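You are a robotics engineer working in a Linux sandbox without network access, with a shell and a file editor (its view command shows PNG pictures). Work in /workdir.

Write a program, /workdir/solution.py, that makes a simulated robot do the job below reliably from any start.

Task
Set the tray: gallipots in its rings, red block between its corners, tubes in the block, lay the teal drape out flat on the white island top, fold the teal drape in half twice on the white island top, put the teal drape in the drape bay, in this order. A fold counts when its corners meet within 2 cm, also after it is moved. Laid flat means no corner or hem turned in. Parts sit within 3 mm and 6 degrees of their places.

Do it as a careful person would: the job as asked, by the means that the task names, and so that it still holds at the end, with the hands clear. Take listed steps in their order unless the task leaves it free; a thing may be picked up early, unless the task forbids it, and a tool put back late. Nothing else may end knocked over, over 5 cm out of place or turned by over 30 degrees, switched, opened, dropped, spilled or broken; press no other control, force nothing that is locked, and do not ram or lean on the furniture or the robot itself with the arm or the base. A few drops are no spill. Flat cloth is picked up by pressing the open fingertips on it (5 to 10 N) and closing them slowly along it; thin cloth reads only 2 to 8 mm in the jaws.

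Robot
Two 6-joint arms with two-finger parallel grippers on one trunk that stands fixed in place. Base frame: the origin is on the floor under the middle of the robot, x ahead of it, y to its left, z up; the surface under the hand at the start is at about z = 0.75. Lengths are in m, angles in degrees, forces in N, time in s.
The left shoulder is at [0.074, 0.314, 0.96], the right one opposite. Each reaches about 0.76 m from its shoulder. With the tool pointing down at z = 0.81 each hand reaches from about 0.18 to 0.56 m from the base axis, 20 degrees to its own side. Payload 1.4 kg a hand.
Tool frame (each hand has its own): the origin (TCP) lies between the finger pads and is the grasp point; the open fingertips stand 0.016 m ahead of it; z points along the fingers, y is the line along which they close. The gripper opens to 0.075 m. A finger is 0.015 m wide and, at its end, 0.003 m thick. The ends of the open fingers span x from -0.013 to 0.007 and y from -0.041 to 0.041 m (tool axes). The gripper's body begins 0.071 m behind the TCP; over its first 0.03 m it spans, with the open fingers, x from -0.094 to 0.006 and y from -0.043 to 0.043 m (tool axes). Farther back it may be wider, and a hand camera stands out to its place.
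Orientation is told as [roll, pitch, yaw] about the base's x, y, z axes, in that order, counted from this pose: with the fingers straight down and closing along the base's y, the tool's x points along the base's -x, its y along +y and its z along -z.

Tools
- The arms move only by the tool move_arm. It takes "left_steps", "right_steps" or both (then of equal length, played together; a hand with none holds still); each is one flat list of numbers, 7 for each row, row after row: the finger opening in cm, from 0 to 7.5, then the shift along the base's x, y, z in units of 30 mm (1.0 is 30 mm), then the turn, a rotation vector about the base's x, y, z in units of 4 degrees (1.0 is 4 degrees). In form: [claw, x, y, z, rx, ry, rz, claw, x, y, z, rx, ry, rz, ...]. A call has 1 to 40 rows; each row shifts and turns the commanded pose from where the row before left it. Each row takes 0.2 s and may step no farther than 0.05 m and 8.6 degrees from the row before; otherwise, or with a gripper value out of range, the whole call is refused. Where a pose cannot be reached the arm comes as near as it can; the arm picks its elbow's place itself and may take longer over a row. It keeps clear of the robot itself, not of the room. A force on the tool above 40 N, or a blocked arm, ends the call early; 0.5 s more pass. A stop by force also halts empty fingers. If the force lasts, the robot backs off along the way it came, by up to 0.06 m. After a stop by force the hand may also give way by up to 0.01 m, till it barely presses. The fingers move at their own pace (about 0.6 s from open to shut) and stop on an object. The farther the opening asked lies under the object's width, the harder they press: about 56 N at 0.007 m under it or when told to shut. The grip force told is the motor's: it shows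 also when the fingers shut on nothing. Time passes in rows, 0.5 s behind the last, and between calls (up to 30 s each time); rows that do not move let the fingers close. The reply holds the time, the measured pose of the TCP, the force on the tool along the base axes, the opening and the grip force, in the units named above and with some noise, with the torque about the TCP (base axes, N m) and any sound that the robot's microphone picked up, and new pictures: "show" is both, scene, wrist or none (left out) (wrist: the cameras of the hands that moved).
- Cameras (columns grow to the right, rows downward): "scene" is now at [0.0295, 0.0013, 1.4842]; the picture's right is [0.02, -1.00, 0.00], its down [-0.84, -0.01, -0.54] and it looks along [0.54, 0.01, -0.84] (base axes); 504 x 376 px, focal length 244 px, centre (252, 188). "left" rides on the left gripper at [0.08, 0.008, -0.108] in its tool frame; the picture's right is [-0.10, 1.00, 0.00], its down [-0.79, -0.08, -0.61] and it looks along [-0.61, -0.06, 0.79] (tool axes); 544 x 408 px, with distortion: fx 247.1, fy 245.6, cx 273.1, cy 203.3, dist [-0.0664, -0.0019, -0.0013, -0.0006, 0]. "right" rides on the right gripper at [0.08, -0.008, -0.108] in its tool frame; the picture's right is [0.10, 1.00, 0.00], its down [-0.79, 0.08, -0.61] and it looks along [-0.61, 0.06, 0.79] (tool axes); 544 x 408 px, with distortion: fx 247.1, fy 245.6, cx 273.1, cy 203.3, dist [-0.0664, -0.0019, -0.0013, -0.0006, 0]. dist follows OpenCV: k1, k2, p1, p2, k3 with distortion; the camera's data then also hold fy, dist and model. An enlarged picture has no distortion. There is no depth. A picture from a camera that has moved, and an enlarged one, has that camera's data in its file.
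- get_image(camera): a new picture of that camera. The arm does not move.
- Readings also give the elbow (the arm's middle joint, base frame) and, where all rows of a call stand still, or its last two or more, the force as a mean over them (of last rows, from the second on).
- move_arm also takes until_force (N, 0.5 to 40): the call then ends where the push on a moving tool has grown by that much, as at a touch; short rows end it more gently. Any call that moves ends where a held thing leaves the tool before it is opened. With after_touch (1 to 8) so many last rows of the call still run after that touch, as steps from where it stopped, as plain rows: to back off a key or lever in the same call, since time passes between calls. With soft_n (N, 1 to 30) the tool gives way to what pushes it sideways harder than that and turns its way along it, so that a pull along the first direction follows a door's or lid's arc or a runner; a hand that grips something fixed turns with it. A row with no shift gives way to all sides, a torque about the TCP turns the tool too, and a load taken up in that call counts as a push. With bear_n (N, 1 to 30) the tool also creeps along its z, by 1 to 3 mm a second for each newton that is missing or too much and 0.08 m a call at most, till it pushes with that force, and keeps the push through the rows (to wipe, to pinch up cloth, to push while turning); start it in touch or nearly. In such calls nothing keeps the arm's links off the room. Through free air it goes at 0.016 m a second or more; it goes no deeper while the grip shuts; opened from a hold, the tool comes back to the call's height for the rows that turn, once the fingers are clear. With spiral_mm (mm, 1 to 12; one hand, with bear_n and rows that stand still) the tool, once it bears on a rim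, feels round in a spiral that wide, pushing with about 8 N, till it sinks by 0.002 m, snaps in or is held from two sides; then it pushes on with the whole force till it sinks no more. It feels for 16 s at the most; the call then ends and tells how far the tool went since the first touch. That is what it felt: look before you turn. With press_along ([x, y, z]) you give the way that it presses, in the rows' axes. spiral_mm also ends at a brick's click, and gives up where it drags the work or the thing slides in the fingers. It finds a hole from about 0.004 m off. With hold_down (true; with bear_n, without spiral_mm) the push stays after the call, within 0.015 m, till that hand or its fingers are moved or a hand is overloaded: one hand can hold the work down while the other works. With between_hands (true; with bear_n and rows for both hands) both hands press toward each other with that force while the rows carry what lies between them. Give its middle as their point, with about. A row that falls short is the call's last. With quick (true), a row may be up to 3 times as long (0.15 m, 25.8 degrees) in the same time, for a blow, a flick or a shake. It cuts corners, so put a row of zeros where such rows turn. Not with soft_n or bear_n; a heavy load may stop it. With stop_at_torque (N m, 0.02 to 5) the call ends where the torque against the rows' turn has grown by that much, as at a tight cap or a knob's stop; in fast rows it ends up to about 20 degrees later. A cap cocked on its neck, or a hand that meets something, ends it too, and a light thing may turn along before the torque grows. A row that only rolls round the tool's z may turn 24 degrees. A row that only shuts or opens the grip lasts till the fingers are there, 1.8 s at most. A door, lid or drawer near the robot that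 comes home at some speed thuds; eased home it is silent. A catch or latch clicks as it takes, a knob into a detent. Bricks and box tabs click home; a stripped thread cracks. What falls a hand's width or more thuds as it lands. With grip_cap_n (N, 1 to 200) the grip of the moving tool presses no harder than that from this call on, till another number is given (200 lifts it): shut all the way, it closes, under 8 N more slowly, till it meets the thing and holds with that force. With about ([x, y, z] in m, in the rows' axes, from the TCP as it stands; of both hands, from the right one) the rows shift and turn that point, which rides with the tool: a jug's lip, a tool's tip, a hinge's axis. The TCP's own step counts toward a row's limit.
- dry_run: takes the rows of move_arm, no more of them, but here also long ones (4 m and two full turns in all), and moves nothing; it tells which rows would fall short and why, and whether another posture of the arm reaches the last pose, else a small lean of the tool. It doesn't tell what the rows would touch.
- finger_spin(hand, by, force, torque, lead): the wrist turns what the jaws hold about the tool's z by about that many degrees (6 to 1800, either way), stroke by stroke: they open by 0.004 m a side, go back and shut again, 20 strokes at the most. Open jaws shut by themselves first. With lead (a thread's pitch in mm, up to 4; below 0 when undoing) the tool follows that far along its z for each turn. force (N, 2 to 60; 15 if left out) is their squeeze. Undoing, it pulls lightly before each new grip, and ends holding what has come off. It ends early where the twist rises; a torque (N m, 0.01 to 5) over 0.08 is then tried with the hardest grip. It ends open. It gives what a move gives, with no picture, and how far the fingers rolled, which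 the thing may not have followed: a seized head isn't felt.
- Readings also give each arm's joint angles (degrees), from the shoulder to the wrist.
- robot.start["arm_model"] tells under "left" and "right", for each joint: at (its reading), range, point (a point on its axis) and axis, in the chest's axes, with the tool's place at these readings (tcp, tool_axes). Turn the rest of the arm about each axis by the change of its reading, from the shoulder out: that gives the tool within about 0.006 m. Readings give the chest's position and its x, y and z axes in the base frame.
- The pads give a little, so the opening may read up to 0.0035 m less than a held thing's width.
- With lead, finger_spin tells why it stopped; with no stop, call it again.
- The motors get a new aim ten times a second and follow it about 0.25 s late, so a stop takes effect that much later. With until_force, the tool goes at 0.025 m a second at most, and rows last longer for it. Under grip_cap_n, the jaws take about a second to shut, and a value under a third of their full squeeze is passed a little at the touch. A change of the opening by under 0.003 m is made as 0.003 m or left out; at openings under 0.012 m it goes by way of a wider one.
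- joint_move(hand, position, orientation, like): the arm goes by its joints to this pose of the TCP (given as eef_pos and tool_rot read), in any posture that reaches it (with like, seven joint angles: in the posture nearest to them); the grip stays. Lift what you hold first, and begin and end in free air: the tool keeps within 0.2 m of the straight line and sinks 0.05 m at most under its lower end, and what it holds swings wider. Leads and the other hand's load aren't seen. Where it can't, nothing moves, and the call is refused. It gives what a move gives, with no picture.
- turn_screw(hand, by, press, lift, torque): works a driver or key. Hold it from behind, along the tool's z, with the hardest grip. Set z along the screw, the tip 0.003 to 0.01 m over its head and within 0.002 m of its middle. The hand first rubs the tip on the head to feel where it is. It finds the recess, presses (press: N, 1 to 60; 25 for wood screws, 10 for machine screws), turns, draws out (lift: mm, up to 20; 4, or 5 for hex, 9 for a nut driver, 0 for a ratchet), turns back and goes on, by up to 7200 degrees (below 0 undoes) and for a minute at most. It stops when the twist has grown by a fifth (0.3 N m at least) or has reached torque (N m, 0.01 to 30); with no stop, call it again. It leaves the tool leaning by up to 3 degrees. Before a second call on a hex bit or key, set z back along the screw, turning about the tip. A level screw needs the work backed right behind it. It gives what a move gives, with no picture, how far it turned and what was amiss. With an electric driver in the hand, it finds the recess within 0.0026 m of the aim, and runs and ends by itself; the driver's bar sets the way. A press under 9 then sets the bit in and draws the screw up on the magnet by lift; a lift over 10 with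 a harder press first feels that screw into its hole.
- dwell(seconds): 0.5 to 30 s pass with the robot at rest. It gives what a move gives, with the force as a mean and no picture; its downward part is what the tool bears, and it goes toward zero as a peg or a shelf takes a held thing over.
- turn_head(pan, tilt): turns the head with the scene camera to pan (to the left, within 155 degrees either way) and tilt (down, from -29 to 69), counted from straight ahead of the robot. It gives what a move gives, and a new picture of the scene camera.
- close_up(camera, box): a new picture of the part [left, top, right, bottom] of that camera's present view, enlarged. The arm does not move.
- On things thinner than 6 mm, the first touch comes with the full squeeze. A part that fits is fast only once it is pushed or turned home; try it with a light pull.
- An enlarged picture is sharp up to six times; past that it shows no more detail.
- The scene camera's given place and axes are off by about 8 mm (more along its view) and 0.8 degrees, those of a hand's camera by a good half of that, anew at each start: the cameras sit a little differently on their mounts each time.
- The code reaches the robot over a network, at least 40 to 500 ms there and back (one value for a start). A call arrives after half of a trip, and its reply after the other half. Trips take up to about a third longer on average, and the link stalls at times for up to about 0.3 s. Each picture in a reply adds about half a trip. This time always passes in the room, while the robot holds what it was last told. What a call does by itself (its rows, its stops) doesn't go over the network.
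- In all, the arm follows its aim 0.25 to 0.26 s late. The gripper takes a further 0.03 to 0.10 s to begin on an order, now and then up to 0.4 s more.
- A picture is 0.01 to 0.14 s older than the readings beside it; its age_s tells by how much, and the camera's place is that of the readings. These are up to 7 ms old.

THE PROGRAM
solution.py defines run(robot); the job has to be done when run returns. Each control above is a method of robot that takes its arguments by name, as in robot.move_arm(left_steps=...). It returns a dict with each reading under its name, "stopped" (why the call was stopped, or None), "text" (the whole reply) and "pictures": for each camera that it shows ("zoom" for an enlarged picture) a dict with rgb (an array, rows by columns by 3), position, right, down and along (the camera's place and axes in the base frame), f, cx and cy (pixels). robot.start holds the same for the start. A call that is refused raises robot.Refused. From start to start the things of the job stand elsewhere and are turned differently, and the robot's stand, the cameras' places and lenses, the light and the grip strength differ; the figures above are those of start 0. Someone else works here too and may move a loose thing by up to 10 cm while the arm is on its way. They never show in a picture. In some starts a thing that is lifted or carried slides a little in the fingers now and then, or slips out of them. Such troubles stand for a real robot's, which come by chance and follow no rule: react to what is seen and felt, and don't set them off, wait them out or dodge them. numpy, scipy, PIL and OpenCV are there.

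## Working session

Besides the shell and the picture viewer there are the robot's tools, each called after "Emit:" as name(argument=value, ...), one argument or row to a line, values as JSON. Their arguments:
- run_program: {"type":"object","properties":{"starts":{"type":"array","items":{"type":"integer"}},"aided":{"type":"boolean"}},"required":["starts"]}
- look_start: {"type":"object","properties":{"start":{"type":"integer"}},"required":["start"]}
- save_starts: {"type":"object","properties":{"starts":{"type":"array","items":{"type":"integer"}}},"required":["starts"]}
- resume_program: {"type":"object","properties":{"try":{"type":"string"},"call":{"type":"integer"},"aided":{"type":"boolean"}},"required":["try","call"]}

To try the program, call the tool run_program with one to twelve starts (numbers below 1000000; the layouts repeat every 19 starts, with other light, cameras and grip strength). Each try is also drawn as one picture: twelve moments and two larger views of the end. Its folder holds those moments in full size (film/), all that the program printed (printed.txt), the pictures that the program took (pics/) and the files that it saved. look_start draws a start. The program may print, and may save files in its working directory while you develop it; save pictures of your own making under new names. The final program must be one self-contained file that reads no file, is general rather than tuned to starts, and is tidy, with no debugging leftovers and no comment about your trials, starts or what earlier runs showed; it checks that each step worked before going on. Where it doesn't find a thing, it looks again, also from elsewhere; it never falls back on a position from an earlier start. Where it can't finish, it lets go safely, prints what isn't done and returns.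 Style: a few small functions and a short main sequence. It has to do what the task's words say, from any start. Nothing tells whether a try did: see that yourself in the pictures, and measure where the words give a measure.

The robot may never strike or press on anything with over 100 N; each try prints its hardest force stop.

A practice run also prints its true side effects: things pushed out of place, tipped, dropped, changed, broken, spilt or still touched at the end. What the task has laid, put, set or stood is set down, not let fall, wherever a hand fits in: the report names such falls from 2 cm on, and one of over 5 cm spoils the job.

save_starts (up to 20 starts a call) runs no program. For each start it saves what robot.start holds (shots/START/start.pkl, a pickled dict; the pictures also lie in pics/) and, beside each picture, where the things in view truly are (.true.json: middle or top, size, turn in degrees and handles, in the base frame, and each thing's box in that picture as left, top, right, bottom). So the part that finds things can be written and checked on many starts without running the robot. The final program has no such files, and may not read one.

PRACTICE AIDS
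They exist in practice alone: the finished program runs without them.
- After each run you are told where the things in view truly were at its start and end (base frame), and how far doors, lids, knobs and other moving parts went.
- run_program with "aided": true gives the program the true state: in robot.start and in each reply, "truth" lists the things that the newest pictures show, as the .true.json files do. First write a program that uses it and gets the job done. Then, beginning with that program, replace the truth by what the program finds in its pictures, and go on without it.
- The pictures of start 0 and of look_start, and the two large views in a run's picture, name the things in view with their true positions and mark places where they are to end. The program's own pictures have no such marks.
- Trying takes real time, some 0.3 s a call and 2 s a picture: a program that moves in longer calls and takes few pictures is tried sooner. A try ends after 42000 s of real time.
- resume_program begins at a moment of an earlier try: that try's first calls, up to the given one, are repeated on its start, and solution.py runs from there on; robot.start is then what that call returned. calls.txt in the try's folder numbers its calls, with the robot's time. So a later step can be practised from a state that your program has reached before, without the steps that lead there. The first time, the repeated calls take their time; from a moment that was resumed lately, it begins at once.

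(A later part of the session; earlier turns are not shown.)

```bash
cd /workdir && cat dev/p2_calib.py dev/p4_drape_sight.py
```

```text
# ---------------------------------------------------------------- outlines and shapes

def colours(view, blur=0.7):
    return cv2.split(cv2.GaussianBlur(view.rgb, (0, 0), blur))


def grown(mask, pixels):
    return cv2.dilate(mask.astype(np.uint8), np.ones((3, 3)), iterations=int(pixels)) > 0


def blobs(mask, least=10):
    """The connected parts of a mask, largest first."""
    count, labels, stats, _ = cv2.connectedComponentsWithStats(mask.astype(np.uint8))
    areas = stats[1:, cv2.CC_STAT_AREA]
    return [labels == index + 1 for index in np.argsort(-areas)[:40] if areas[index] >= least]


def pixels_of(mask):
    return np.argwhere(mask)[:, ::-1]


def outline(view, mask, shade):
    """Pixels round a mask, each moved to where the shade rises most steeply outwards."""
    contours = cv2.findContours(mask.astype(np.uint8), cv2.RETR_LIST, cv2.CHAIN_APPROX_NONE)[0]
    pixels = np.vstack([contour[:, 0] for contour in contours if len(contour) > 10] + [np.zeros((0, 2), int)])
    if not len(pixels):
        return pixels
    pixels = pixels[::1 + len(pixels) // 1500]
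    soft = cv2.GaussianBlur(mask.astype(np.float32), (0, 0), 1.2)
    slope = np.stack([cv2.Sobel(soft, -1, 1, 0), cv2.Sobel(soft, -1, 0, 1)], axis=-1)
    out = -unit(slope[pixels[:, 1], pixels[:, 0]] + 1e-6)
    steps = np.arange(-2.5, 4.1, 0.25)
    profile = sample(shade, pixels[:, None] + out[:, None] * steps[:, None])
    rise = profile[:, 4:] - profile[:, :-4]
    best, top = rise.argmax(1), rise.max(1)
    weight = np.maximum(rise - 0.6 * top[:, None], 0) * (np.abs(np.arange(rise.shape[1]) - best[:, None]) < 7)
    pixels = pixels + out * (weight @ steps[2:-2] / (weight.sum(1) + 1e-9))[:, None]
    return pixels[(top > 6) & (best > 0) & (best < rise.shape[1] - 1) & view.shows(pixels)]


def box_distance(x, y, half_x, half_y):
    dx, dy = np.abs(x) - half_x, np.abs(y) - half_y
    return np.hypot(np.maximum(dx, 0), np.maximum(dy, 0)) + np.minimum(np.maximum(dx, dy), 0)


def robust_fit(misses, start, sizes, scales):
    """Least squares that heeds outliers less and less."""
    for scale in scales:
        fit = least_squares(misses, start, loss="cauchy", f_scale=scale, x_scale=sizes, max_nfev=30)
        start = fit.x
    return fit


# ---------------------------------------------------------------- the tray's blue marks

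# The tray's frame lies on its floor, in the middle of the row of marks, x towards the drape bay.
RINGS = np.array([[0, 0.0894, 0], [0, 0.0194, 0]])
CORNERS = np.array([0, -0.0738, 0])
MARK_HEIGHT = 0.006
BAY = np.array([0.186, 0, 0])
TRAY_RIM = np.array([[-0.057, 0.13, 0.016], [-0.057, -0.13, 0.016], [0.313, -0.13, 0.016], [0.313, 0.13, 0.016]])


def marks_distance(points):
    """Distance of tray points from the rings and corners, which both widen towards their tops."""
    x, y, z = points.T
    flare = 0.0016 * np.maximum(0, 2 * z / MARK_HEIGHT - 1)
    radius = np.minimum(*[np.hypot(x, y - ring[1]) for ring in RINGS])
    x, y = np.abs(x) - 0.0199, np.abs(y - CORNERS[1]) - 0.0341
    wall, leg = (0.0031 - flare) / 2, 0.00665
    return np.minimum.reduce([np.maximum(radius - 0.0249, 0.0208 + flare - radius),
                              box_distance(x + wall, y + leg, wall, leg), box_distance(x + leg, y + wall, leg, wall)])


def marks_misses(camera, rays):
    """How far rays from a camera, posed in the tray's frame, are from grazing the marks."""
    rays = rays @ camera[:3, :3].T
    return np.min([marks_distance(meet_level(camera[:3, 3], rays, z)) for z in np.linspace(0, MARK_HEIGHT, 5)], axis=0)


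def blue_mask(view):
    red, green, blue = colours(view)
    blueness = (blue - red) / (blue + red + 8)
    sure = (blueness > 0.28) & (blue > green * 1.15) & (blue - red > 20)
    maybe = ((blueness > 0.17) & (blue > green * 1.05)) | (red < 22)
    return cv2.morphologyEx((maybe & grown(sure, max(3, view.lens[0, 0] / 60))).astype(np.uint8),
                            cv2.MORPH_CLOSE, np.ones((3, 3))) > 0


def tray_frame(place):
    return frame(level(place, FLOOR), turn(UP * place[2]))


def grid_of(xs, ys, z):
    return np.stack([*np.meshgrid(xs, ys, indexing="ij"), np.full((len(xs), len(ys)), z)], axis=-1)


def search_tray(view):
    """Where a whole picture shows the marks, as x, y and turn, or None."""
    red, _, blue = colours(view, 0.5)
    grid = grid_of(np.arange(0.1, 0.75, 0.002), np.arange(-0.5, 0.65, 0.002), FLOOR + MARK_HEIGHT / 2)
    blueness = view.sample(np.clip((blue - red) / (blue + red + 30), 0, 0.3), grid)
    patch = grid_of(np.arange(-35, 36) * 0.002, np.arange(-70, 71) * 0.002, 0.0)
    best = (0.45, None)
    for yaw in np.radians(np.arange(-30, 31, 3)):
        marks = marks_distance(patch.reshape(-1, 3) @ turn(UP * yaw)).reshape(patch.shape[:2]) < 0.0005
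        match = cv2.matchTemplate(blueness, cv2.GaussianBlur(marks.astype(np.float32), (0, 0), 1.3),
                                  cv2.TM_CCOEFF_NORMED)
        row, column = np.unravel_index(match.argmax(), match.shape)
        if match.max() > best[0]:
            best = (match.max(), np.r_[grid[row + 35, column + 70, :2], yaw])
    return best[1]


def sight_marks(view, tray, doubt=0.06, hidden=None):
    """The camera's pose in the tray's frame and the covariance of that finding, or None."""
    pixels = outline(view, blue_mask(view), view.rgb[..., 0] * 0.8 + view.rgb[..., 1] * 0.2)
    if hidden is not None:
        pixels = pixels[~hidden[tuple(np.round(pixels).astype(int).T[::-1])]]
    guess, rays = np.linalg.inv(tray) @ view.pose, view.local_rays(pixels)
    points = meet_level(guess[:3, 3], rays @ guess[:3, :3].T, 0.003)
    near = marks_distance(points) < doubt + 0.005
    rays, points = rays[near], points[near][::1 + near.sum() // 100]
    if len(rays) < 120:
        return None

    def camera(twist):
        return frame(twist[:3], turn(twist[3:])) @ guess

    def misses(twist, skip, stiffness):
        pose = camera(twist)
        return np.r_[marks_misses(pose, rays[::skip]) * guess[2, 3] / pose[2, 3], twist[2:] * [4, 1, 1, 1] * stiffness]

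    def mismatch(twist):
        return np.clip(marks_distance(points @ turn(twist[3:]).T + twist[:3]), 0, 0.006).sum()
    shifts, starts = np.arange(-doubt, doubt + 1e-6, 0.005), []
    for start in sorted((np.array([x, y, 0, 0, 0, yaw * doubt]) for x in shifts for y in shifts for yaw in (-1.2, 0, 1.2)),
                        key=mismatch):
        if len(starts) < 3 and all(np.linalg.norm((start - other)[:2]) > 0.012 for other in starts):
            starts.append(start)
    sizes = [0.002] * 3 + [0.02] * 3
    rough = min((robust_fit(lambda twist: misses(twist, 4, 0.002 / doubt), start, sizes, [0.006, 0.002])
                 for start in starts), key=lambda fit: fit.cost)
    fit = robust_fit(lambda twist: misses(twist, 1, 0.0003 / doubt), rough.x, sizes, [0.001, 0.0004])
    blur = max(0.0007, 0.8 * np.linalg.norm(guess[:3, 3]) / view.lens[0, 0])
    if np.percentile(np.abs(fit.fun), 70) > blur or np.linalg.norm(fit.x[3:]) > 0.17 or abs(fit.x[2]) > 0.03:
        return None
    return camera(fit.x), np.linalg.inv(fit.jac.T @ fit.jac + 1e-9 * np.eye(6)) * 0.0008 ** 2


def sight_fingertips(view, arm):
    """Rays to the two open fingertips in the camera's axes, or None."""
    shade, tips = cv2.GaussianBlur(view.rgb.max(2), (0, 0), 0.7), []
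    for column, row in view.project(placed(arm.pose, FINGERTIPS)).astype(int):
        part = cv2.resize(shade[row - 35:row + 45, column - 30:column + 30], None, fx=4, fy=4,
                          interpolation=cv2.INTER_CUBIC)
        dark, bright = np.percentile(part[-40:], 15), np.median(part[:60])
        finger = [blob for blob in blobs(part < dark + 0.4 * (bright - dark)) if blob[-1].any()]
        if bright < 2 * dark or not finger:
            return None
        columns, rows = pixels_of(finger[0]).T
        tips.append([column - 30.4 + columns[rows < rows.min() + 8].mean() / 4, row - 35.4 + rows.min() / 4])
    return unit(view.local_rays(tips))


FINGERTIPS = np.array([[0.003, 0.0392, 0.0155], [0.003, -0.0392, 0.0155]])
ARM_DOUBT = np.r_[np.radians([0.6, 0.6, 0.8, 3, 3, 3]), [0.005] * 3, np.radians([0.45] * 3)]
HEAD_DOUBT = np.r_[0.006, 0.006, 0.012, np.radians([0.8] * 3)]
SIGHT_DOUBT = np.r_[[0.001] * 3, np.radians([0.2] * 3)]


def calibrate(rig, place, sightings, fingertips):
    """Finds the tray's place and the errors of arms and cameras that agree with all sightings."""
    owners = {rig.left: slice(3, 15), rig.right: slice(15, 27), None: slice(27, 33)}
    doubts = np.r_[ARM_DOUBT, ARM_DOUBT, HEAD_DOUBT]
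    weights = [np.linalg.cholesky(np.linalg.inv(spread + np.diag(SIGHT_DOUBT ** 2))).T for *_, spread in sightings]

    def misses(values):
        found = [values[3:] / doubts]
        for (arm, view, camera, _), weight in zip(sightings, weights):
            twist = np.linalg.inv(tray_frame(values)) @ view.correct(view.told, values[owners[arm]])
            found.append(weight @ gap(np.eye(4), twist @ np.linalg.inv(camera)))
        for arm, on_tool, rays in fingertips:
            mount = values[owners[arm]][6:]
            expected = placed(np.linalg.inv(shifted(on_tool, mount[:3], mount[3:])), FINGERTIPS)
            found.append(np.ravel(unit(expected) - rays) / 0.003)
        return np.concatenate(found)
    values = least_squares(misses, np.r_[place, np.zeros(30)], loss="soft_l1", f_scale=2, x_scale=0.01).x
    for arm in rig.arms:
        arm.offsets, arm.mount = np.split(values[owners[arm]], 2)
    rig.head_errors = values[owners[None]]
    rig.scene.refresh()
    return tray_frame(values)


def rest_pose(arm):
    side = np.sign(arm.points[0, 1])
    return hand_pose([0.17, side * 0.53, 0.94], side * 50)


def viewing_pose(point, yaw, lean, distance):
    """A hand pose from which the camera sees the point above the fingertips."""
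    pose = hand_pose(point, yaw, lean)
    eye, sight = np.array([0.08, 0, -0.108]), unit(np.array([-0.22, 0, 0.97]))
    return shifted(pose, -pose[:3, :3] @ (eye + sight * distance))


def head_views(rig):
    """Whole pictures from the head, first towards the middle of the work and then round about."""
    for pan, tilt in ((-6, 58), (-30, 55), (20, 55), (0, 45)):
        rig.scene = rig.view(rig.call("turn_head", pan=pan, tilt=tilt)["pictures"]["scene"])
        yield rig.scene


def get_bearings(rig):
    """Finds the tray, and learns from its marks how the cameras and the hands really stand."""
    rig.travel({arm: rest_pose(arm) for arm in rig.arms})
    place = next((place for place in map(search_tray, head_views(rig)) if place is not None), None)
    if place is None:
        raise Failed("the tray's marks were not found")
    tray, sightings, fingertips = tray_frame(place), [], []
    view = rig.zoom(placed(tray, [[-0.04, 0.14, 0], [0.04, -0.14, 0]]))
    seen = sight_marks(view, tray, 0.015)
    if not seen:
        raise Failed("the tray's marks were not made out")
    sightings.append((None, view, *seen))
    for arm in rig.arms:
        wanted, middle = len(sightings) + 4, arm.bearing(tray[:3, 3]) * 0.7
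        for yaw, lean, distance in ((-40, 10, 0.24), (0, 0, 0.18), (40, 15, 0.22), (0, 28, 0.2),
                                    (-20, 20, 0.26), (20, 10, 0.26)):
            poses = (viewing_pose(placed(tray, [0, -0.002 * more, 0]), middle + yaw, lean + more, distance)
                     for more in range(0, 36, 4))
            pose = next((pose for pose in poses if arm.reaches(pose)), None)
            if pose is None:
                continue
            rig.travel({arm: pose})
            view = rig.look(arm)
            seen, tips = sight_marks(view, tray), sight_fingertips(view, arm)
            if seen:
                sightings.append((arm, view, *seen))
            if tips is not None:
                fingertips.append((arm, np.linalg.inv(arm.told) @ view.told, tips))
            if len(sightings) == wanted:
                break
        if len(sightings) < wanted - 2:
            raise Failed(f"the {arm.side} hand's camera did not find the tray's marks")
        rig.travel({arm: rest_pose(arm)})
    return calibrate(rig, place, sightings, fingertips)



# ---------------------------------------------------------------- seeing the drape

CLOTH = TOP + 0.002                # height of the drape's hems
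DRAPE = np.array([0.412, 0.353])    # its length and width


def teal_mask(view):
    """The drape's pixels, with those that its sheen makes pale."""
    red, green, blue = colours(view)
    hue, strength = (blue < 1.12 * green) & (blue > red), (green - red - 4) / (green + red + 1)
    _, labels = cv2.connectedComponents((hue & (strength > 0.075)).astype(np.uint8))
    sure = np.bincount(labels[hue & (strength > 0.22)], minlength=labels.max() + 1)
    return (sure > np.maximum(20, 0.02 * np.bincount(labels.ravel())))[labels] & (labels > 0)


def teal_outline(view, z=CLOTH):
    """Points along the drape's outline, where it shows against something light."""
    mask = teal_mask(view)
    if mask.sum() < 100:
        return np.zeros((0, 3))
    pixels = outline(view, mask, view.rgb[..., 0])
    lightest = cv2.dilate(colours(view)[0], np.ones((7, 7)))[tuple(np.round(pixels).astype(int).T[::-1])]
    return view.on_level(pixels[lightest > 1.3 * np.median(view.rgb[..., 0][mask]) + 15], z)


def flat_points(points):
    return np.asarray(points, np.float32)[:, :2].copy()


def survey_drape(rig):
    """The drape's outline in an enlarged picture from the head."""
    for view in head_views(rig):
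        patches = [view.on_level(pixels_of(blob), CLOTH) for blob in blobs(teal_mask(view), 300)]
        patch = next((patch for patch in patches if np.linalg.norm(patch.mean(0)[:2]) < 0.85), None)
        if patch is not None and view.shows(view.project(patch)).all():
            hull = cv2.convexHull(flat_points(patch))
            points = teal_outline(rig.zoom(np.vstack([patch + [0.03, 0.03, 0], patch - [0.03, 0.03, 0]])))
            points = points[[cv2.pointPolygonTest(hull, point, True) > -0.015 for point in flat_points(points)]]
            if len(points) > 100:
                return points
    raise Failed("the drape was not found")


def near_hem(points):
    """The left and right ends of the widest side that faces the robot and is about straight."""
    hull = cv2.approxPolyDP(cv2.convexHull(flat_points(points)), 0.005, True)[:, 0]
    hull = np.c_[hull, np.full(len(hull), CLOTH)]
    sides = [(a, b) for a in hull for b in hull
             if a[1] > b[1] and ((a - hull) @ np.cross(unit(a - b), UP)).max() < 0.022]
    return max(sides, key=lambda side: side[0][1] - side[1][1])


def four_corners(points):
    """The corners of an outline: near left, near right, far right and far left."""
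    yaw = wrapped(cv2.minAreaRect(flat_points(points))[2], 90)
    return np.array([points[(points @ toward(yaw + angle)).argmax()] for angle in (135, 225, 315, 45)])


def side_lengths(corners):
    return np.linalg.norm(corners - np.roll(corners, -1, axis=0), axis=1)


def sight_corner(points, guess, along, inward, doubt):
    """The corner of an outline, near the guess, from which its sides run these two ways; or None."""
    near = points[np.linalg.norm((points - guess)[:, :2], axis=1) < doubt + 0.015]
    if not len(near):
        return None
    corner = near[(near @ (along + inward)).argmin()]
    sides = [(np.abs((points - corner) @ a - 0.017) < 0.013) & (np.abs((points - corner) @ b) < 0.015)
             for a, b in ((along, inward), (inward, along))]
    found = np.linalg.norm((corner - guess)[:2]) < doubt and min(side.sum() for side in sides) >= 3
    return corner if found else None


def sight_hem(points, guess, inward):
    """The point of an outline that lies straight in or out from the guess; or None."""
    depth, aside = (points - guess) @ inward, (points - guess) @ np.cross(UP, inward)
    depth = depth[(np.abs(aside) < 0.025) & (np.abs(depth) < 0.03)]
    return guess + inward * np.median(depth) if len(depth) >= 6 else None


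def lies_flat(points):
    """Whether an outline is that of the whole drape, with no corner or hem turned in."""
    corners = four_corners(points)
    shortfall = DRAPE[[1, 0, 1, 0]] - side_lengths(corners)
    polygon = flat_points(corners)
    astray = np.percentile([abs(cv2.pointPolygonTest(polygon, point, True)) for point in flat_points(points)], 99)
    return np.abs(shortfall).max() < 0.02 and astray < 0.018
```

```bash
cd /workdir && cat dev/p5_drape.py dev/dbg.py dev/d0.py
```

```text
# ---------------------------------------------------------------- holding the drape by a hem

FINGER_END = 0.016
BESIDE = 0.008                 # a hem is taken with one finger on it and one so far beside it
PRESS = 10
LEANS, ROLLS = np.arange(-35, 51, 5), np.arange(-42, 91, 6)
P = dict(bite=0.028, slack=0.018, reach=0.012, land=0.003, bite2=0.032, reach2=0.012, sweep=0.025)


class Hold:
    """A hand's place on a hem, so far along it from a corner; `inward` points across the hem into the cloth."""

    def __init__(self, arm, corner, along, reach, inward, side, lean=0, roll=0):
        self.arm, self.corner, self.along, self.reach, self.inward = arm, corner, along, reach, inward
        self.side, self.lean, self.roll = side, lean, roll
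        self.aside = 0      # from the middle of the fingertips to the guided one, along the tool's y

    @property
    def tip(self):
        return placed(self.arm.pose, [0, self.aside, FINGER_END])

    def pose(self, tip, lean, roll):
        """The tool's pose, leaning along the hem and rolled inwards about it, with the fingertips there."""
        upright = hand_pose(tip, heading(self.inward) + 90 * self.side, lean)
        axes = turn(np.cross(self.inward, UP) * np.radians(roll)) @ upright[:3, :3]
        return frame(tip - axes @ [0, self.aside, FINGER_END], axes)

    def sight(self, view, doubt):
        """Finds the corner, and the hand's place on the hem, in a picture; tells whether both show."""
        points = teal_outline(view)
        corner = sight_corner(points, self.corner, self.along, self.inward, doubt)
        hem = None if corner is None else sight_hem(points, corner + self.along * self.reach, self.inward)
        if hem is not None:
            self.corner, self.hem = corner, level(hem, TOP)
        return hem is not None

    def ease(self, tips, roll, other, rolls=ROLLS, force=0):
        """The lean and roll nearest to the wanted ones that reach these places at ease beside the other arm."""
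        best = (np.inf, None)
        for cost, *tilt in sorted((1.5 * abs(a - self.lean) + abs(b - roll), a, b) for a in LEANS for b in rolls):
            if cost >= best[0]:
                break
            for tip in tips:
                cost += self.arm.strain(self.pose(tip, *tilt), other, force) / len(tips) if cost < best[0] else 0
            best = min(best, (cost, tilt), key=lambda option: option[0])
        if best[1] is None:
            raise Failed(f"the drape is out of the {self.arm.side} arm's reach")
        return best[1]


def look_at_hem(rig, hold, tilt):
    """Brings the hand over its place on the hem, and returns a picture that shows the corner."""
    arm = hold.arm
    for back, doubt in ((0.07, 0.04), (0.15, 0.12), (0.07, 0.04), (0.11, 0.12), (0.07, 0.04)):
        tip = level(hold.corner + hold.along * hold.reach + hold.inward * 0.01, TOP)
        away = unit(UP * 0.4 - hold.pose(tip, *hold.ease([tip], tilt, NO_BALLS))[:3, 2])
        over = tip + away * back
        rig.travel({arm: hold.pose(over, *hold.ease([tip + UP * 0.01, over], tilt, rig.hull_beside(arm)))})
        view = rig.look(arm)
        if hold.sight(view, doubt) and doubt < 0.05:
            return view
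    raise Slipped("the drape's hem was not where it had been seen")


def scoop(rig, hold, tilt, bite):
    """Presses one fingertip on the cloth and sweeps the hem up against it with the other."""
    arm = hold.arm
    for bite in bite + np.array([0, 0.003, 0.006, 0.009]):
        arm.opening = opening = bite + BESIDE
        view = look_at_hem(rig, hold, tilt)
        for _ in range(4):
            tip = hold.hem + hold.inward * (bite - opening / 2)
            lean, _ = hold.ease([tip, tip + hold.inward * opening / 2], tilt, rig.hull_beside(arm), [tilt], PRESS)
            lower = rig.press(arm, hold.pose(tip, lean, tilt), PRESS)
            view.refresh()
            hold.sight(view, 0.04)
            off = (hold.tip - hold.hem) @ hold.inward + opening / 2 - bite
            log('NOTE press', arm.side, round(lower, 4), 'lean', lean, 'off', round(off, 4), 'J3', round(np.degrees(arm.angles[2])))
            if abs(lower) < 0.004 and abs(off) < 0.004:
                break
        inner = level(hold.tip + hold.inward * opening / 2, TOP)
        widths = np.r_[np.arange(opening - 0.005, 0.0115, -0.005), 0]
        poses = [hold.pose(inner - hold.inward * max(width, 0.003) / 2, lean, tilt) for width in widths]
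        if rig.play({arm: arm.aims(poses, -PRESS * UP)}, {arm: widths}):
            rig.grip([arm], 0)
        rig.move({arm: [shifted(poses[-1], UP * 0.012)]}, speed=0.05, learn=False)
        hold.taken = (inner - hold.hem) @ hold.inward
        log('NOTE scoop', arm.side, arm.width, 'taken', round(hold.taken, 4), 'reach', round((inner - hold.corner) @ hold.along, 4))
        if arm.width > 0.0008:
            hold.reach, hold.start, hold.lean = (inner - hold.corner) @ hold.along, inner, lean
            return
        rig.grip([arm], opening)
        rig.move({arm: [shifted(poses[0], UP * 0.05)]})
    raise Failed("the drape's hem could not be picked up")


def carry(rig, ways, rolls=None, speed=0.12, spare=0):
    """Takes the fingertips of each hold through its points, all in step."""
    last, paths = {hold: hold.tip for hold in ways}, {hold.arm: [] for hold in ways}
    hulls = {arm: arm.hull(arm.angles + arm.offsets) for arm in rig.arms}
    for index, ends in enumerate(zip(*ways.values())):
        count = int(max(np.linalg.norm(end - last[hold]) for hold, end in zip(ways, ends)) / (0.6 * speed)) + 1
        for tips in np.linspace(list(last.values()), ends, count + 1)[1:]:
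            for hold, tip in zip(ways, tips):
                arm, other = hold.arm, hulls[rig.other(hold.arm)]
                pose = hold.pose(tip, *hold.ease([tip + spare], hold.roll if rolls is None else rolls[index], other))
                paths[arm].append(pose)
                hulls[arm] = arm.hull(arm.solve(pose)[0] + arm.offsets)
        last = dict(zip(ways, ends))
    rig.move(paths, speed=speed)
    if any(hold.arm.opening == 0 and hold.arm.width < 0.0008 for hold in ways):
        raise Slipped("the drape slipped out of the fingers")


def let_go(rig, holds, way, stroke, surface=TOP):
    """Sets the hem down, opens the fingers towards the side where it is to fall, and strokes it down that way."""
    widths, aims = [0.012, 0.026, 0.04], {}
    for hold in holds:
        pose = shifted(hold.arm.pose, UP * (surface + 0.003 - hold.tip[2]))
        for _ in range(2):
            lower = rig.press(hold.arm, pose, 4)
            log('NOTE touch', hold.arm.side, round(lower, 4), (hold.arm.pose - pose)[:2, 3], 'roll', np.degrees(np.arcsin(pose[:3, 2] @ way)).round())
            if abs(lower) < 0.006:
                break
        closing = pose[:3, 1] * np.sign(pose[:3, 1] @ way)
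        opened = [shifted(hold.arm.pose, closing * width / 2 + UP * (0.003 + max(0, -closing[2]) * width)) for width in widths]
        aims[hold.arm] = hold.arm.aims(opened, np.zeros(3))
    rig.play(aims, {hold.arm: widths for hold in holds})
    if stroke:
        rig.move({hold.arm: [shifted(hold.arm.pose, way * stroke + UP * 0.002)] for hold in holds}, speed=0.06, learn=False)
    carry(rig, {hold: hold.tip + np.outer([0, -stroke], way) + np.outer([0.035, 0.09], UP) for hold in holds})
    for hold in holds[::-1]:
        rig.travel({hold.arm: rest_pose(hold.arm)})


def easiest(arm, poses, other=NO_BALLS, force=0):
    """The first of some lists of poses that the arm takes at ease, else the least awkward one."""
    best = (np.inf, None)
    for option in poses:
        strain = max(arm.strain(pose, other, force) for pose in option)
        if strain == 0:
            return option
        best = min(best, (strain, option), key=lambda found: found[0])
    if best[1] is None:
        raise Failed(f"a place is out of the {arm.side} arm's reach")
    return best[1]


def slide_cloth(rig, arm, point, shift, force=5):
    """Presses the shut fingertips on the top layer of the cloth and slides it along."""
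    ends = [level(point, CLOTH), level(point + shift, CLOTH)]
    hands = (hand_pose([0, 0, 0], arm.bearing(point) + yaw, lean) for lean in range(0, 51, 5) for yaw in (0, 45, -45, 90, -90))
    start, end = easiest(arm, ([shifted(hand, tip - hand[:3, 2] * FINGER_END) for tip in ends] for hand in hands),
                         rig.hull_beside(arm), force)
    arm.opening = 0.012
    rig.travel({arm: shifted(start, UP * 0.04)})
    for _ in range(3):
        if abs(rig.press(arm, start, force)) < 0.004:
            break
    start, way = arm.pose, unit(shift)
    done, push = 0.0, force * (0.5 * way - UP)
    for _ in range(3):
        lead = np.linalg.norm(shift) - done if done else 0
        steps = np.linspace(done, np.linalg.norm(shift) + lead, 2 + int(np.linalg.norm(shift) / 0.006))[1:]
        rig.play({arm: arm.aims([shifted(start, way * step) for step in steps], push)})
        done = (arm.point - start[:3, 3]) @ way
        log('NOTE slide', start[:3, 3], shift, arm.point - start[:3, 3])
        if done > np.linalg.norm(shift) - 0.002:
            break
    rig.move({arm: [shifted(arm.pose, UP * 0.012), shifted(arm.pose, UP * 0.07)]}, speed=0.08, learn=False)


# ---------------------------------------------------------------- spreading, folding and stowing the drape

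def within_reach(rig):
    """The ends of the drape's near hem, after they have been pushed clear of the robot."""
    for _ in range(3):
        left, right = near_hem(survey_drape(rig))
        across = unit(left - right)
        ends = [(rig.left, left, -across), (rig.right, right, across)]
        close = [(arm, end, along) for arm, end, along in ends if end[0] < 0.258]
        for arm, end, along in close:
            slide_cloth(rig, arm, end + np.cross(across, UP) * 0.05 + along * 0.05, toward(0) * (0.28 - end[0]))
            rig.travel({arm: rest_pose(arm)})
        if not close:
            return left, right
    raise Failed("the drape's hem lies too near the robot")


def spread(rig, tray):
    """Lifts the drape by its near hem till it hangs free, swings it out and lays it down towards the robot."""
    left, right = within_reach(rig)
    across = unit(left - right)
    inward = np.cross(across, UP)
    holds = [Hold(rig.left, left, -across, 0.03, inward, -1), Hold(rig.right, right, across, 0.03, inward, -1)]
    for hold in holds:
        scoop(rig, hold, 1, 0.029)
    high = DRAPE[0] - holds[0].taken + 0.035
    carry(rig, {hold: [hold.start + inward * 0.1 + UP * 0.17, hold.start + inward * 0.12 + UP * high] for hold in holds},
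          [20, 60])
    rim = placed(tray, TRAY_RIM).min(0)
    corner = level([max(0.262, rim[0] - 0.017), rim[1] - 0.037], TOP)
    span, run = np.linalg.norm(holds[0].start - holds[1].start), 0.625 - corner[0]
    for hold in holds:
        hold.inward, hold.lean = toward(0), 0
    ends = {hold: corner + [hold.taken, -holds[0].reach - aside, 0] for hold, aside in zip(holds, (0, span))}
    carry(rig, {hold: [end + [run - 0.135, 0, high]] for hold, end in ends.items()}, [75])
    rig.call("dwell", seconds=1.5)
    path = np.array([[run, 0, high], [run - 0.02, 0, run - 0.02], [0.2, 0, 0.225], [0.03, 0, 0.065]])
    carry(rig, {hold: end + path for hold, end in ends.items()}, [75, 70, 45, 10], speed=0.23)
    carry(rig, {hold: [end + UP * 0.02] for hold, end in ends.items()}, speed=0.08)
    let_go(rig, holds, toward(180), 0)


def smooth(rig):
    """Draws the far corners forward where a ridge keeps a side short."""
    corners = four_corners(survey_drape(rig))
    for near, far, other in (corners[[0, 3, 2]], corners[[1, 2, 3]]):
        way, short = unit(far - near), DRAPE[0] - np.linalg.norm(far - near)
        if short > 0.014:
            slide_cloth(rig, rig.right, far - way * 0.06 + unit(other - far) * 0.045, way * (short - 0.006))
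    rig.travel({rig.right: rest_pose(rig.right)})


def fold(rig, holds, length, tilt, bite, crease):
    """Lifts a hem, which draws the opposite one nearer, and lays its corners on that one's.

    The crease comes to lie so far from where the lifted hem was.
    """
    way = holds[0].inward
    for hold in holds[::-1]:
        scoop(rig, hold, tilt, bite)
        carry(rig, {hold: [hold.start + UP * 0.015]}, speed=0.08)
    span, half, ahead = np.linalg.norm(holds[0].start - holds[1].start), length / 2 - bite, crease - 0.02 - bite
    carry(rig, {hold: hold.start + hold.along * P['slack'] / 2 + np.outer([0, ahead, ahead, ahead + 0.005], way)
                + np.outer([0.06, half, half + 0.06, half], UP) for hold in holds})
    free = {hold: hold.corner + way * (crease + length / 2) for hold in holds}
    for short, up in (([], []), ([0.45], [0.68]), ([0.22, 0.07], [0.42, 0.22])):
        ends = {hold: level(free[hold] + hold.along * hold.reach - way * (hold.taken + P['land']), TOP) for hold in holds}
        closer = max(0, np.linalg.norm(ends[holds[0]] - ends[holds[1]]) - span) / 2
        if short:
            carry(rig, {hold: ends[hold] + (closer + P['slack'] / 2) * hold.along + half * (np.outer(up, UP) - np.outer(short, way))
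                        for hold in holds}, speed=0.1)
        for hold in holds if len(short) < 2 else []:
            seen = sight_corner(teal_outline(rig.look(hold.arm)), free[hold], hold.along, -way, 0.07)
            log('NOTE free', hold.arm.side, None if seen is None else (seen[:2], (seen - free[hold])[:2]))
            free[hold] = free[hold] if seen is None else seen
    for hold in holds:
        hold.roll = max(hold.roll, 6)
    carry(rig, {hold: [ends[hold] + closer * hold.along + UP * 0.02] for hold in holds}, speed=0.1, spare=way * 0.04)
    rig.settle({hold.arm: shifted(hold.arm.pose, ends[hold] + closer * hold.along + UP * 0.018 - hold.tip) for hold in holds}, 0.002, 2)
    log('NOTE closer', round(closer, 4), 'tips', [hold.tip for hold in holds], [np.degrees(hold.arm.angles[2]).round() for hold in holds])
    probe(rig, 'over')
    let_go(rig, holds, way, P['sweep'], CLOTH)


def fold_across(rig, tray):
    """The first fold: the left hem goes over onto the right one."""
    near, _, _, far = four_corners(survey_drape(rig))
    along = unit(far - near)
    way = np.cross(along, UP)
    crease = min(-0.055, placed(tray, TRAY_RIM)[:, 1].min() - 0.03)
    fold(rig, [Hold(rig.left, near, along, P['reach'], way, 1, roll=6),
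               Hold(rig.right, far, -along, P['reach'], way, 1, lean=35, roll=-24)],
         DRAPE[1], 1, P['bite'], (near[1] + far[1]) / 2 - crease)


def fold_lengthwise(rig):
    """The second fold: the strip's near end goes over onto its far end."""
    left, right, far_right, far_left = four_corners(survey_drape(rig))
    way = unit(far_left + far_right - left - right)
    across = np.cross(UP, way)
    fold(rig, [Hold(rig.left, left, -across, 0.02, way, -1),
               Hold(rig.right, right, across, P['reach2'], way, 1, lean=35, roll=-6)], DRAPE[0], 3, P['bite2'], 0.045)


def stow(rig, tray):
    """Takes the folded drape by its left side and draws it into the bay."""
    near, right, _, far = corners = four_corners(survey_drape(rig))
    along, width = unit(far - near), side_lengths(corners)[[0, 2]].mean()
    hold = Hold(rig.left, near, along, np.linalg.norm(far - near) / 2, np.cross(along, UP), 1)
    scoop(rig, hold, 5, 0.035)
    probe(rig, 'held')
    hanging = width - hold.taken
    end = placed(tray, BAY + [0, width / 2 - hold.taken, 0])
    hold.inward = -tray[:3, 1]
    aside = level([end[0], hold.start[1] + 0.03], TOP + hanging - 0.015)
    carry(rig, {hold: [hold.start + UP * 0.07, aside]})
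    probe(rig, 'up')
    carry(rig, {hold: [end + hold.inward * 0.11 + UP * (hanging - 0.015), end + hold.inward * 0.03 + UP * 0.05, end + UP * 0.012]})
    probe(rig, 'in')
    let_go(rig, [hold], -hold.inward, 0)

# ---- development only
import builtins, pickle, time
np.set_printoptions(precision=4,suppress=True,linewidth=200)
_LOG=open("log.txt","w")
def log(*a): builtins.print(*a,file=_LOG,flush=True)
TRUTH={}
_call=Rig.call
_N=[0]
_T=[time.process_time()]
def call(self,tool,**kw):
    cpu=time.process_time()-_T[0]
    r=_call(self,tool,**kw); _N[0]+=1; _T[0]=time.process_time()
    if r.get('truth'):
        names={t['name'] for t in r['truth']}
        for n in names: TRUTH[n]=[t for t in r['truth'] if t['name']==n]
    s=f"#{_N[0]} {tool} t={r.get('time')}"+(f" cpu={cpu:.1f}" if cpu>1 else '')
    for a in self.arms:
        if a.side+'_steps' in kw:
            e=''
            if hasattr(a,'goal'): e='err '+str(((a.forward(a.angles)[0]-a.forward(a.goal)[0])[:3,3]*1000).round(1))+str(np.degrees(a.angles-a.goal).round(1))
            s+=f" | {a.side[0]} n={len(kw[a.side+'_steps'])//7} at {a.point} {e} F{a.force} w={a.width} g={r[a.side+'_grasp_force']}"
    s+=' '+str({k:v for k,v in kw.items() if not k.endswith('_steps')} or '')
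    extra=[l for l in r['text'].split('\n') if not l.startswith(('time','left_','right_','chest','head','left joints','right joints')) and 'times; it has' not in l]
    log(s,*extra)
    return r
Rig.call=call
_view=Rig.view
VIEWS=[]
def view(self,picture,arm=None):
    v=_view(self,picture,arm); v.n=_N[0]
    pickle.dump(dict(n=_N[0],picture={k:x for k,x in picture.items()},pose=v.pose,side=arm and arm.side,tool=arm.pose if arm else None,width=arm.width if arm else None,arms=[a.pose for a in self.arms],state=[{k:x for k,x in a.__dict__.items()} for a in self.arms],head=self.head_errors,cast=self.casts[arm.side if arm else 'scene'],truth=dict(TRUTH)),open(f'view_{_N[0]:03d}.pkl','wb'))
    return v
Rig.view=view
def dump(rig,name,**extra):
    pickle.dump(dict(arms=[{k:v for k,v in a.__dict__.items()} for a in rig.arms],head=rig.head_errors,casts=rig.casts,scene=(rig.scene.told,rig.scene.lens),n=_N[0],**extra),open(name+'.pkl','wb'))
    log('DUMP',name,'at call',_N[0])
def drape_truth(rig):
    t=TRUTH.get('teal drape')
    if t: log('DRAPE',{k:v for k,v in t[0].items() if k not in('name','corners')}); return np.array(t[0]['own_corners'])

def restore(robot):
    import base64
    sts=[pickle.loads(base64.b64decode(x)) for x in STATE]
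    st=min(sts,key=lambda st:sum(np.abs(np.radians(robot.start[d['side']+'_joint angles'])[JOINTS]-d['angles']).sum() for d in st['arms']))
    rig=Rig.__new__(Rig); rig.robot=robot; rig.arms=[]
    for d in st['arms']:
        a=Arm.__new__(Arm); a.obstacles=np.zeros((0,4)); a.__dict__.update(d); rig.arms.append(a)
    rig.left,rig.right=rig.arms; rig.head_errors=st['head']; _N[0]=st['n']
    rig.casts=st.get('casts') or {c:np.ones(3) for c in('scene','left','right')}
    rig.look()
    return rig,st
def corners(rig=None):
    if rig: rig.look()
    t=TRUTH['teal drape'][0]; c=np.array(t['own_corners'])
    log('DRAPE',(c[:,:3]*1000).round().astype(int).tolist(),{k:v for k,v in t.items() if k not in('name','corners','own_corners','box','centre','size')})
    return c
def snap(rig,pts=None):
    c=corners(rig) if pts is None else pts
    m=np.array(TRUTH['teal drape'][0]['centre']); pts=np.vstack([c,m])
    return rig.zoom(np.vstack([pts+[0.06,0.06,0],pts-[0.06,0.06,0]]))

_clear=Rig.clearance
def clearance(self,aims):
    c=_clear(self,aims)
    if c<0.03: log('NOTE clearance',round(c,3))
    return c
Rig.clearance=clearance
def begin(robot):
    if robot.start['time']>1:
        rig,st=restore(robot); return rig,st['tray']
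    rig=Rig(robot); tray=get_bearings(rig)
    log('tray',tray[:3,3],heading(tray[:3,0]),TRUTH['transfer tray'][0]['centre'],rig.head_errors)
    dump(rig,'cal',tray=tray); return rig,tray
def set_tubes(rig,tray):
    for a in rig.arms: a.obstacles=np.array([[*placed(tray,CORNERS+[0,s,z]),0.016] for s in(-0.015,0.015) for z in (0.072,0.05)])
PROBE=[True]
def probe(rig,name):
    if PROBE[0]: log('NOTE probe',name); snap(rig)
def report(rig,name,tray):
    pts=survey_drape(rig); c=corners(); log('NOTE',name,'flat',lies_flat(pts),'sides',side_lengths(four_corners(pts)),'AB DC AD BC AC BD',[int(1000*np.linalg.norm(c[i]-c[j])) for i,j in((0,1),(3,2),(0,3),(1,2),(0,2),(1,3))])
    dump(rig,name,tray=tray)
def set_tubes(rig,tray):
    rim=np.vstack([np.linspace(a,b,16) for a,b in zip(TRAY_RIM,np.roll(TRAY_RIM,1,0))])
    for a in rig.arms: a.obstacles=np.vstack([np.c_[placed(tray,rim)-UP*0.008,np.full(64,0.014)],[[*placed(tray,CORNERS+[0,s,z]),0.016] for s in(-0.015,0.015) for z in (0.072,0.05)]])
def holds_of(rig,st):
    hs=[]
    for a,d in zip(rig.arms,st['holds']):
        h=Hold.__new__(Hold); h.__dict__.update(d); h.arm=a; hs.append(h)
    return hs
LAYOUTS={0: [0.434, -0.245], 1: [0.413, -0.225], 2: [0.353, -0.274], 3: [0.429, -0.178], 4: [0.443, -0.259], 5: [0.461, -0.187], 6: [0.432, -0.176], 7: [0.428, -0.198], 8: [0.418, -0.247], 9: [0.462, -0.344], 10: [0.485, -0.261], 11: [0.469, -0.171], 12: [0.436, -0.18], 13: [0.36, -0.146], 14: [0.379, -0.332], 15: [0.414, -0.339], 16: [0.407, -0.274], 17: [0.376, -0.252], 18: [0.411, -0.253]}
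def layout(robot):
    c=np.array([t for t in robot.start['truth'] if t['name']=='teal drape'][0]['centre'][:2])
    return min(LAYOUTS,key=lambda k:np.linalg.norm(c-LAYOUTS[k]))
def inspect(rig,arm,p,yaws=(90,)):
    box=p+np.array([[.045,.045,0],[-.045,-.045,0],[.045,-.045,0],[-.045,.045,0]])
    for yaw in yaws:
        pose,=easiest(arm,([viewing_pose(p,yaw+dy,lean,0.2)] for lean in range(5,56,5) for dy in (0,-20,-40,-60)),rig.hull_beside(arm))
        rig.travel({arm:pose}); rig.zoom(box,arm)
def true_nudges(rig):
    R=rig.right
    for rnd in range(3):
        rig.travel({R:rest_pose(R)}); c=corners(rig); moved=False
        for top,bot in ((0,1),(3,2)):
            p=level(c[bot],CLOTH)
            rig.zoom(p+np.array([[.06,.06,0],[-.06,-.06,0]]))
        for top,bot in ((0,1),(3,2)):
            p=level(c[bot],CLOTH); e=level(c[bot]-c[top],0)
            if rnd==0: inspect(rig,R,p)
            if np.linalg.norm(e)>0.006 and rnd<2:
                a=unit(level(c[2]+c[1]-2*c[bot],0)); b=np.cross(UP,a); b*=np.sign(b[1])
                slide_cloth(rig,R,level(c[top],CLOTH)+0.02*(a+b),e); moved=True
        if not moved: break
    rig.travel({R:rest_pose(R)})
```

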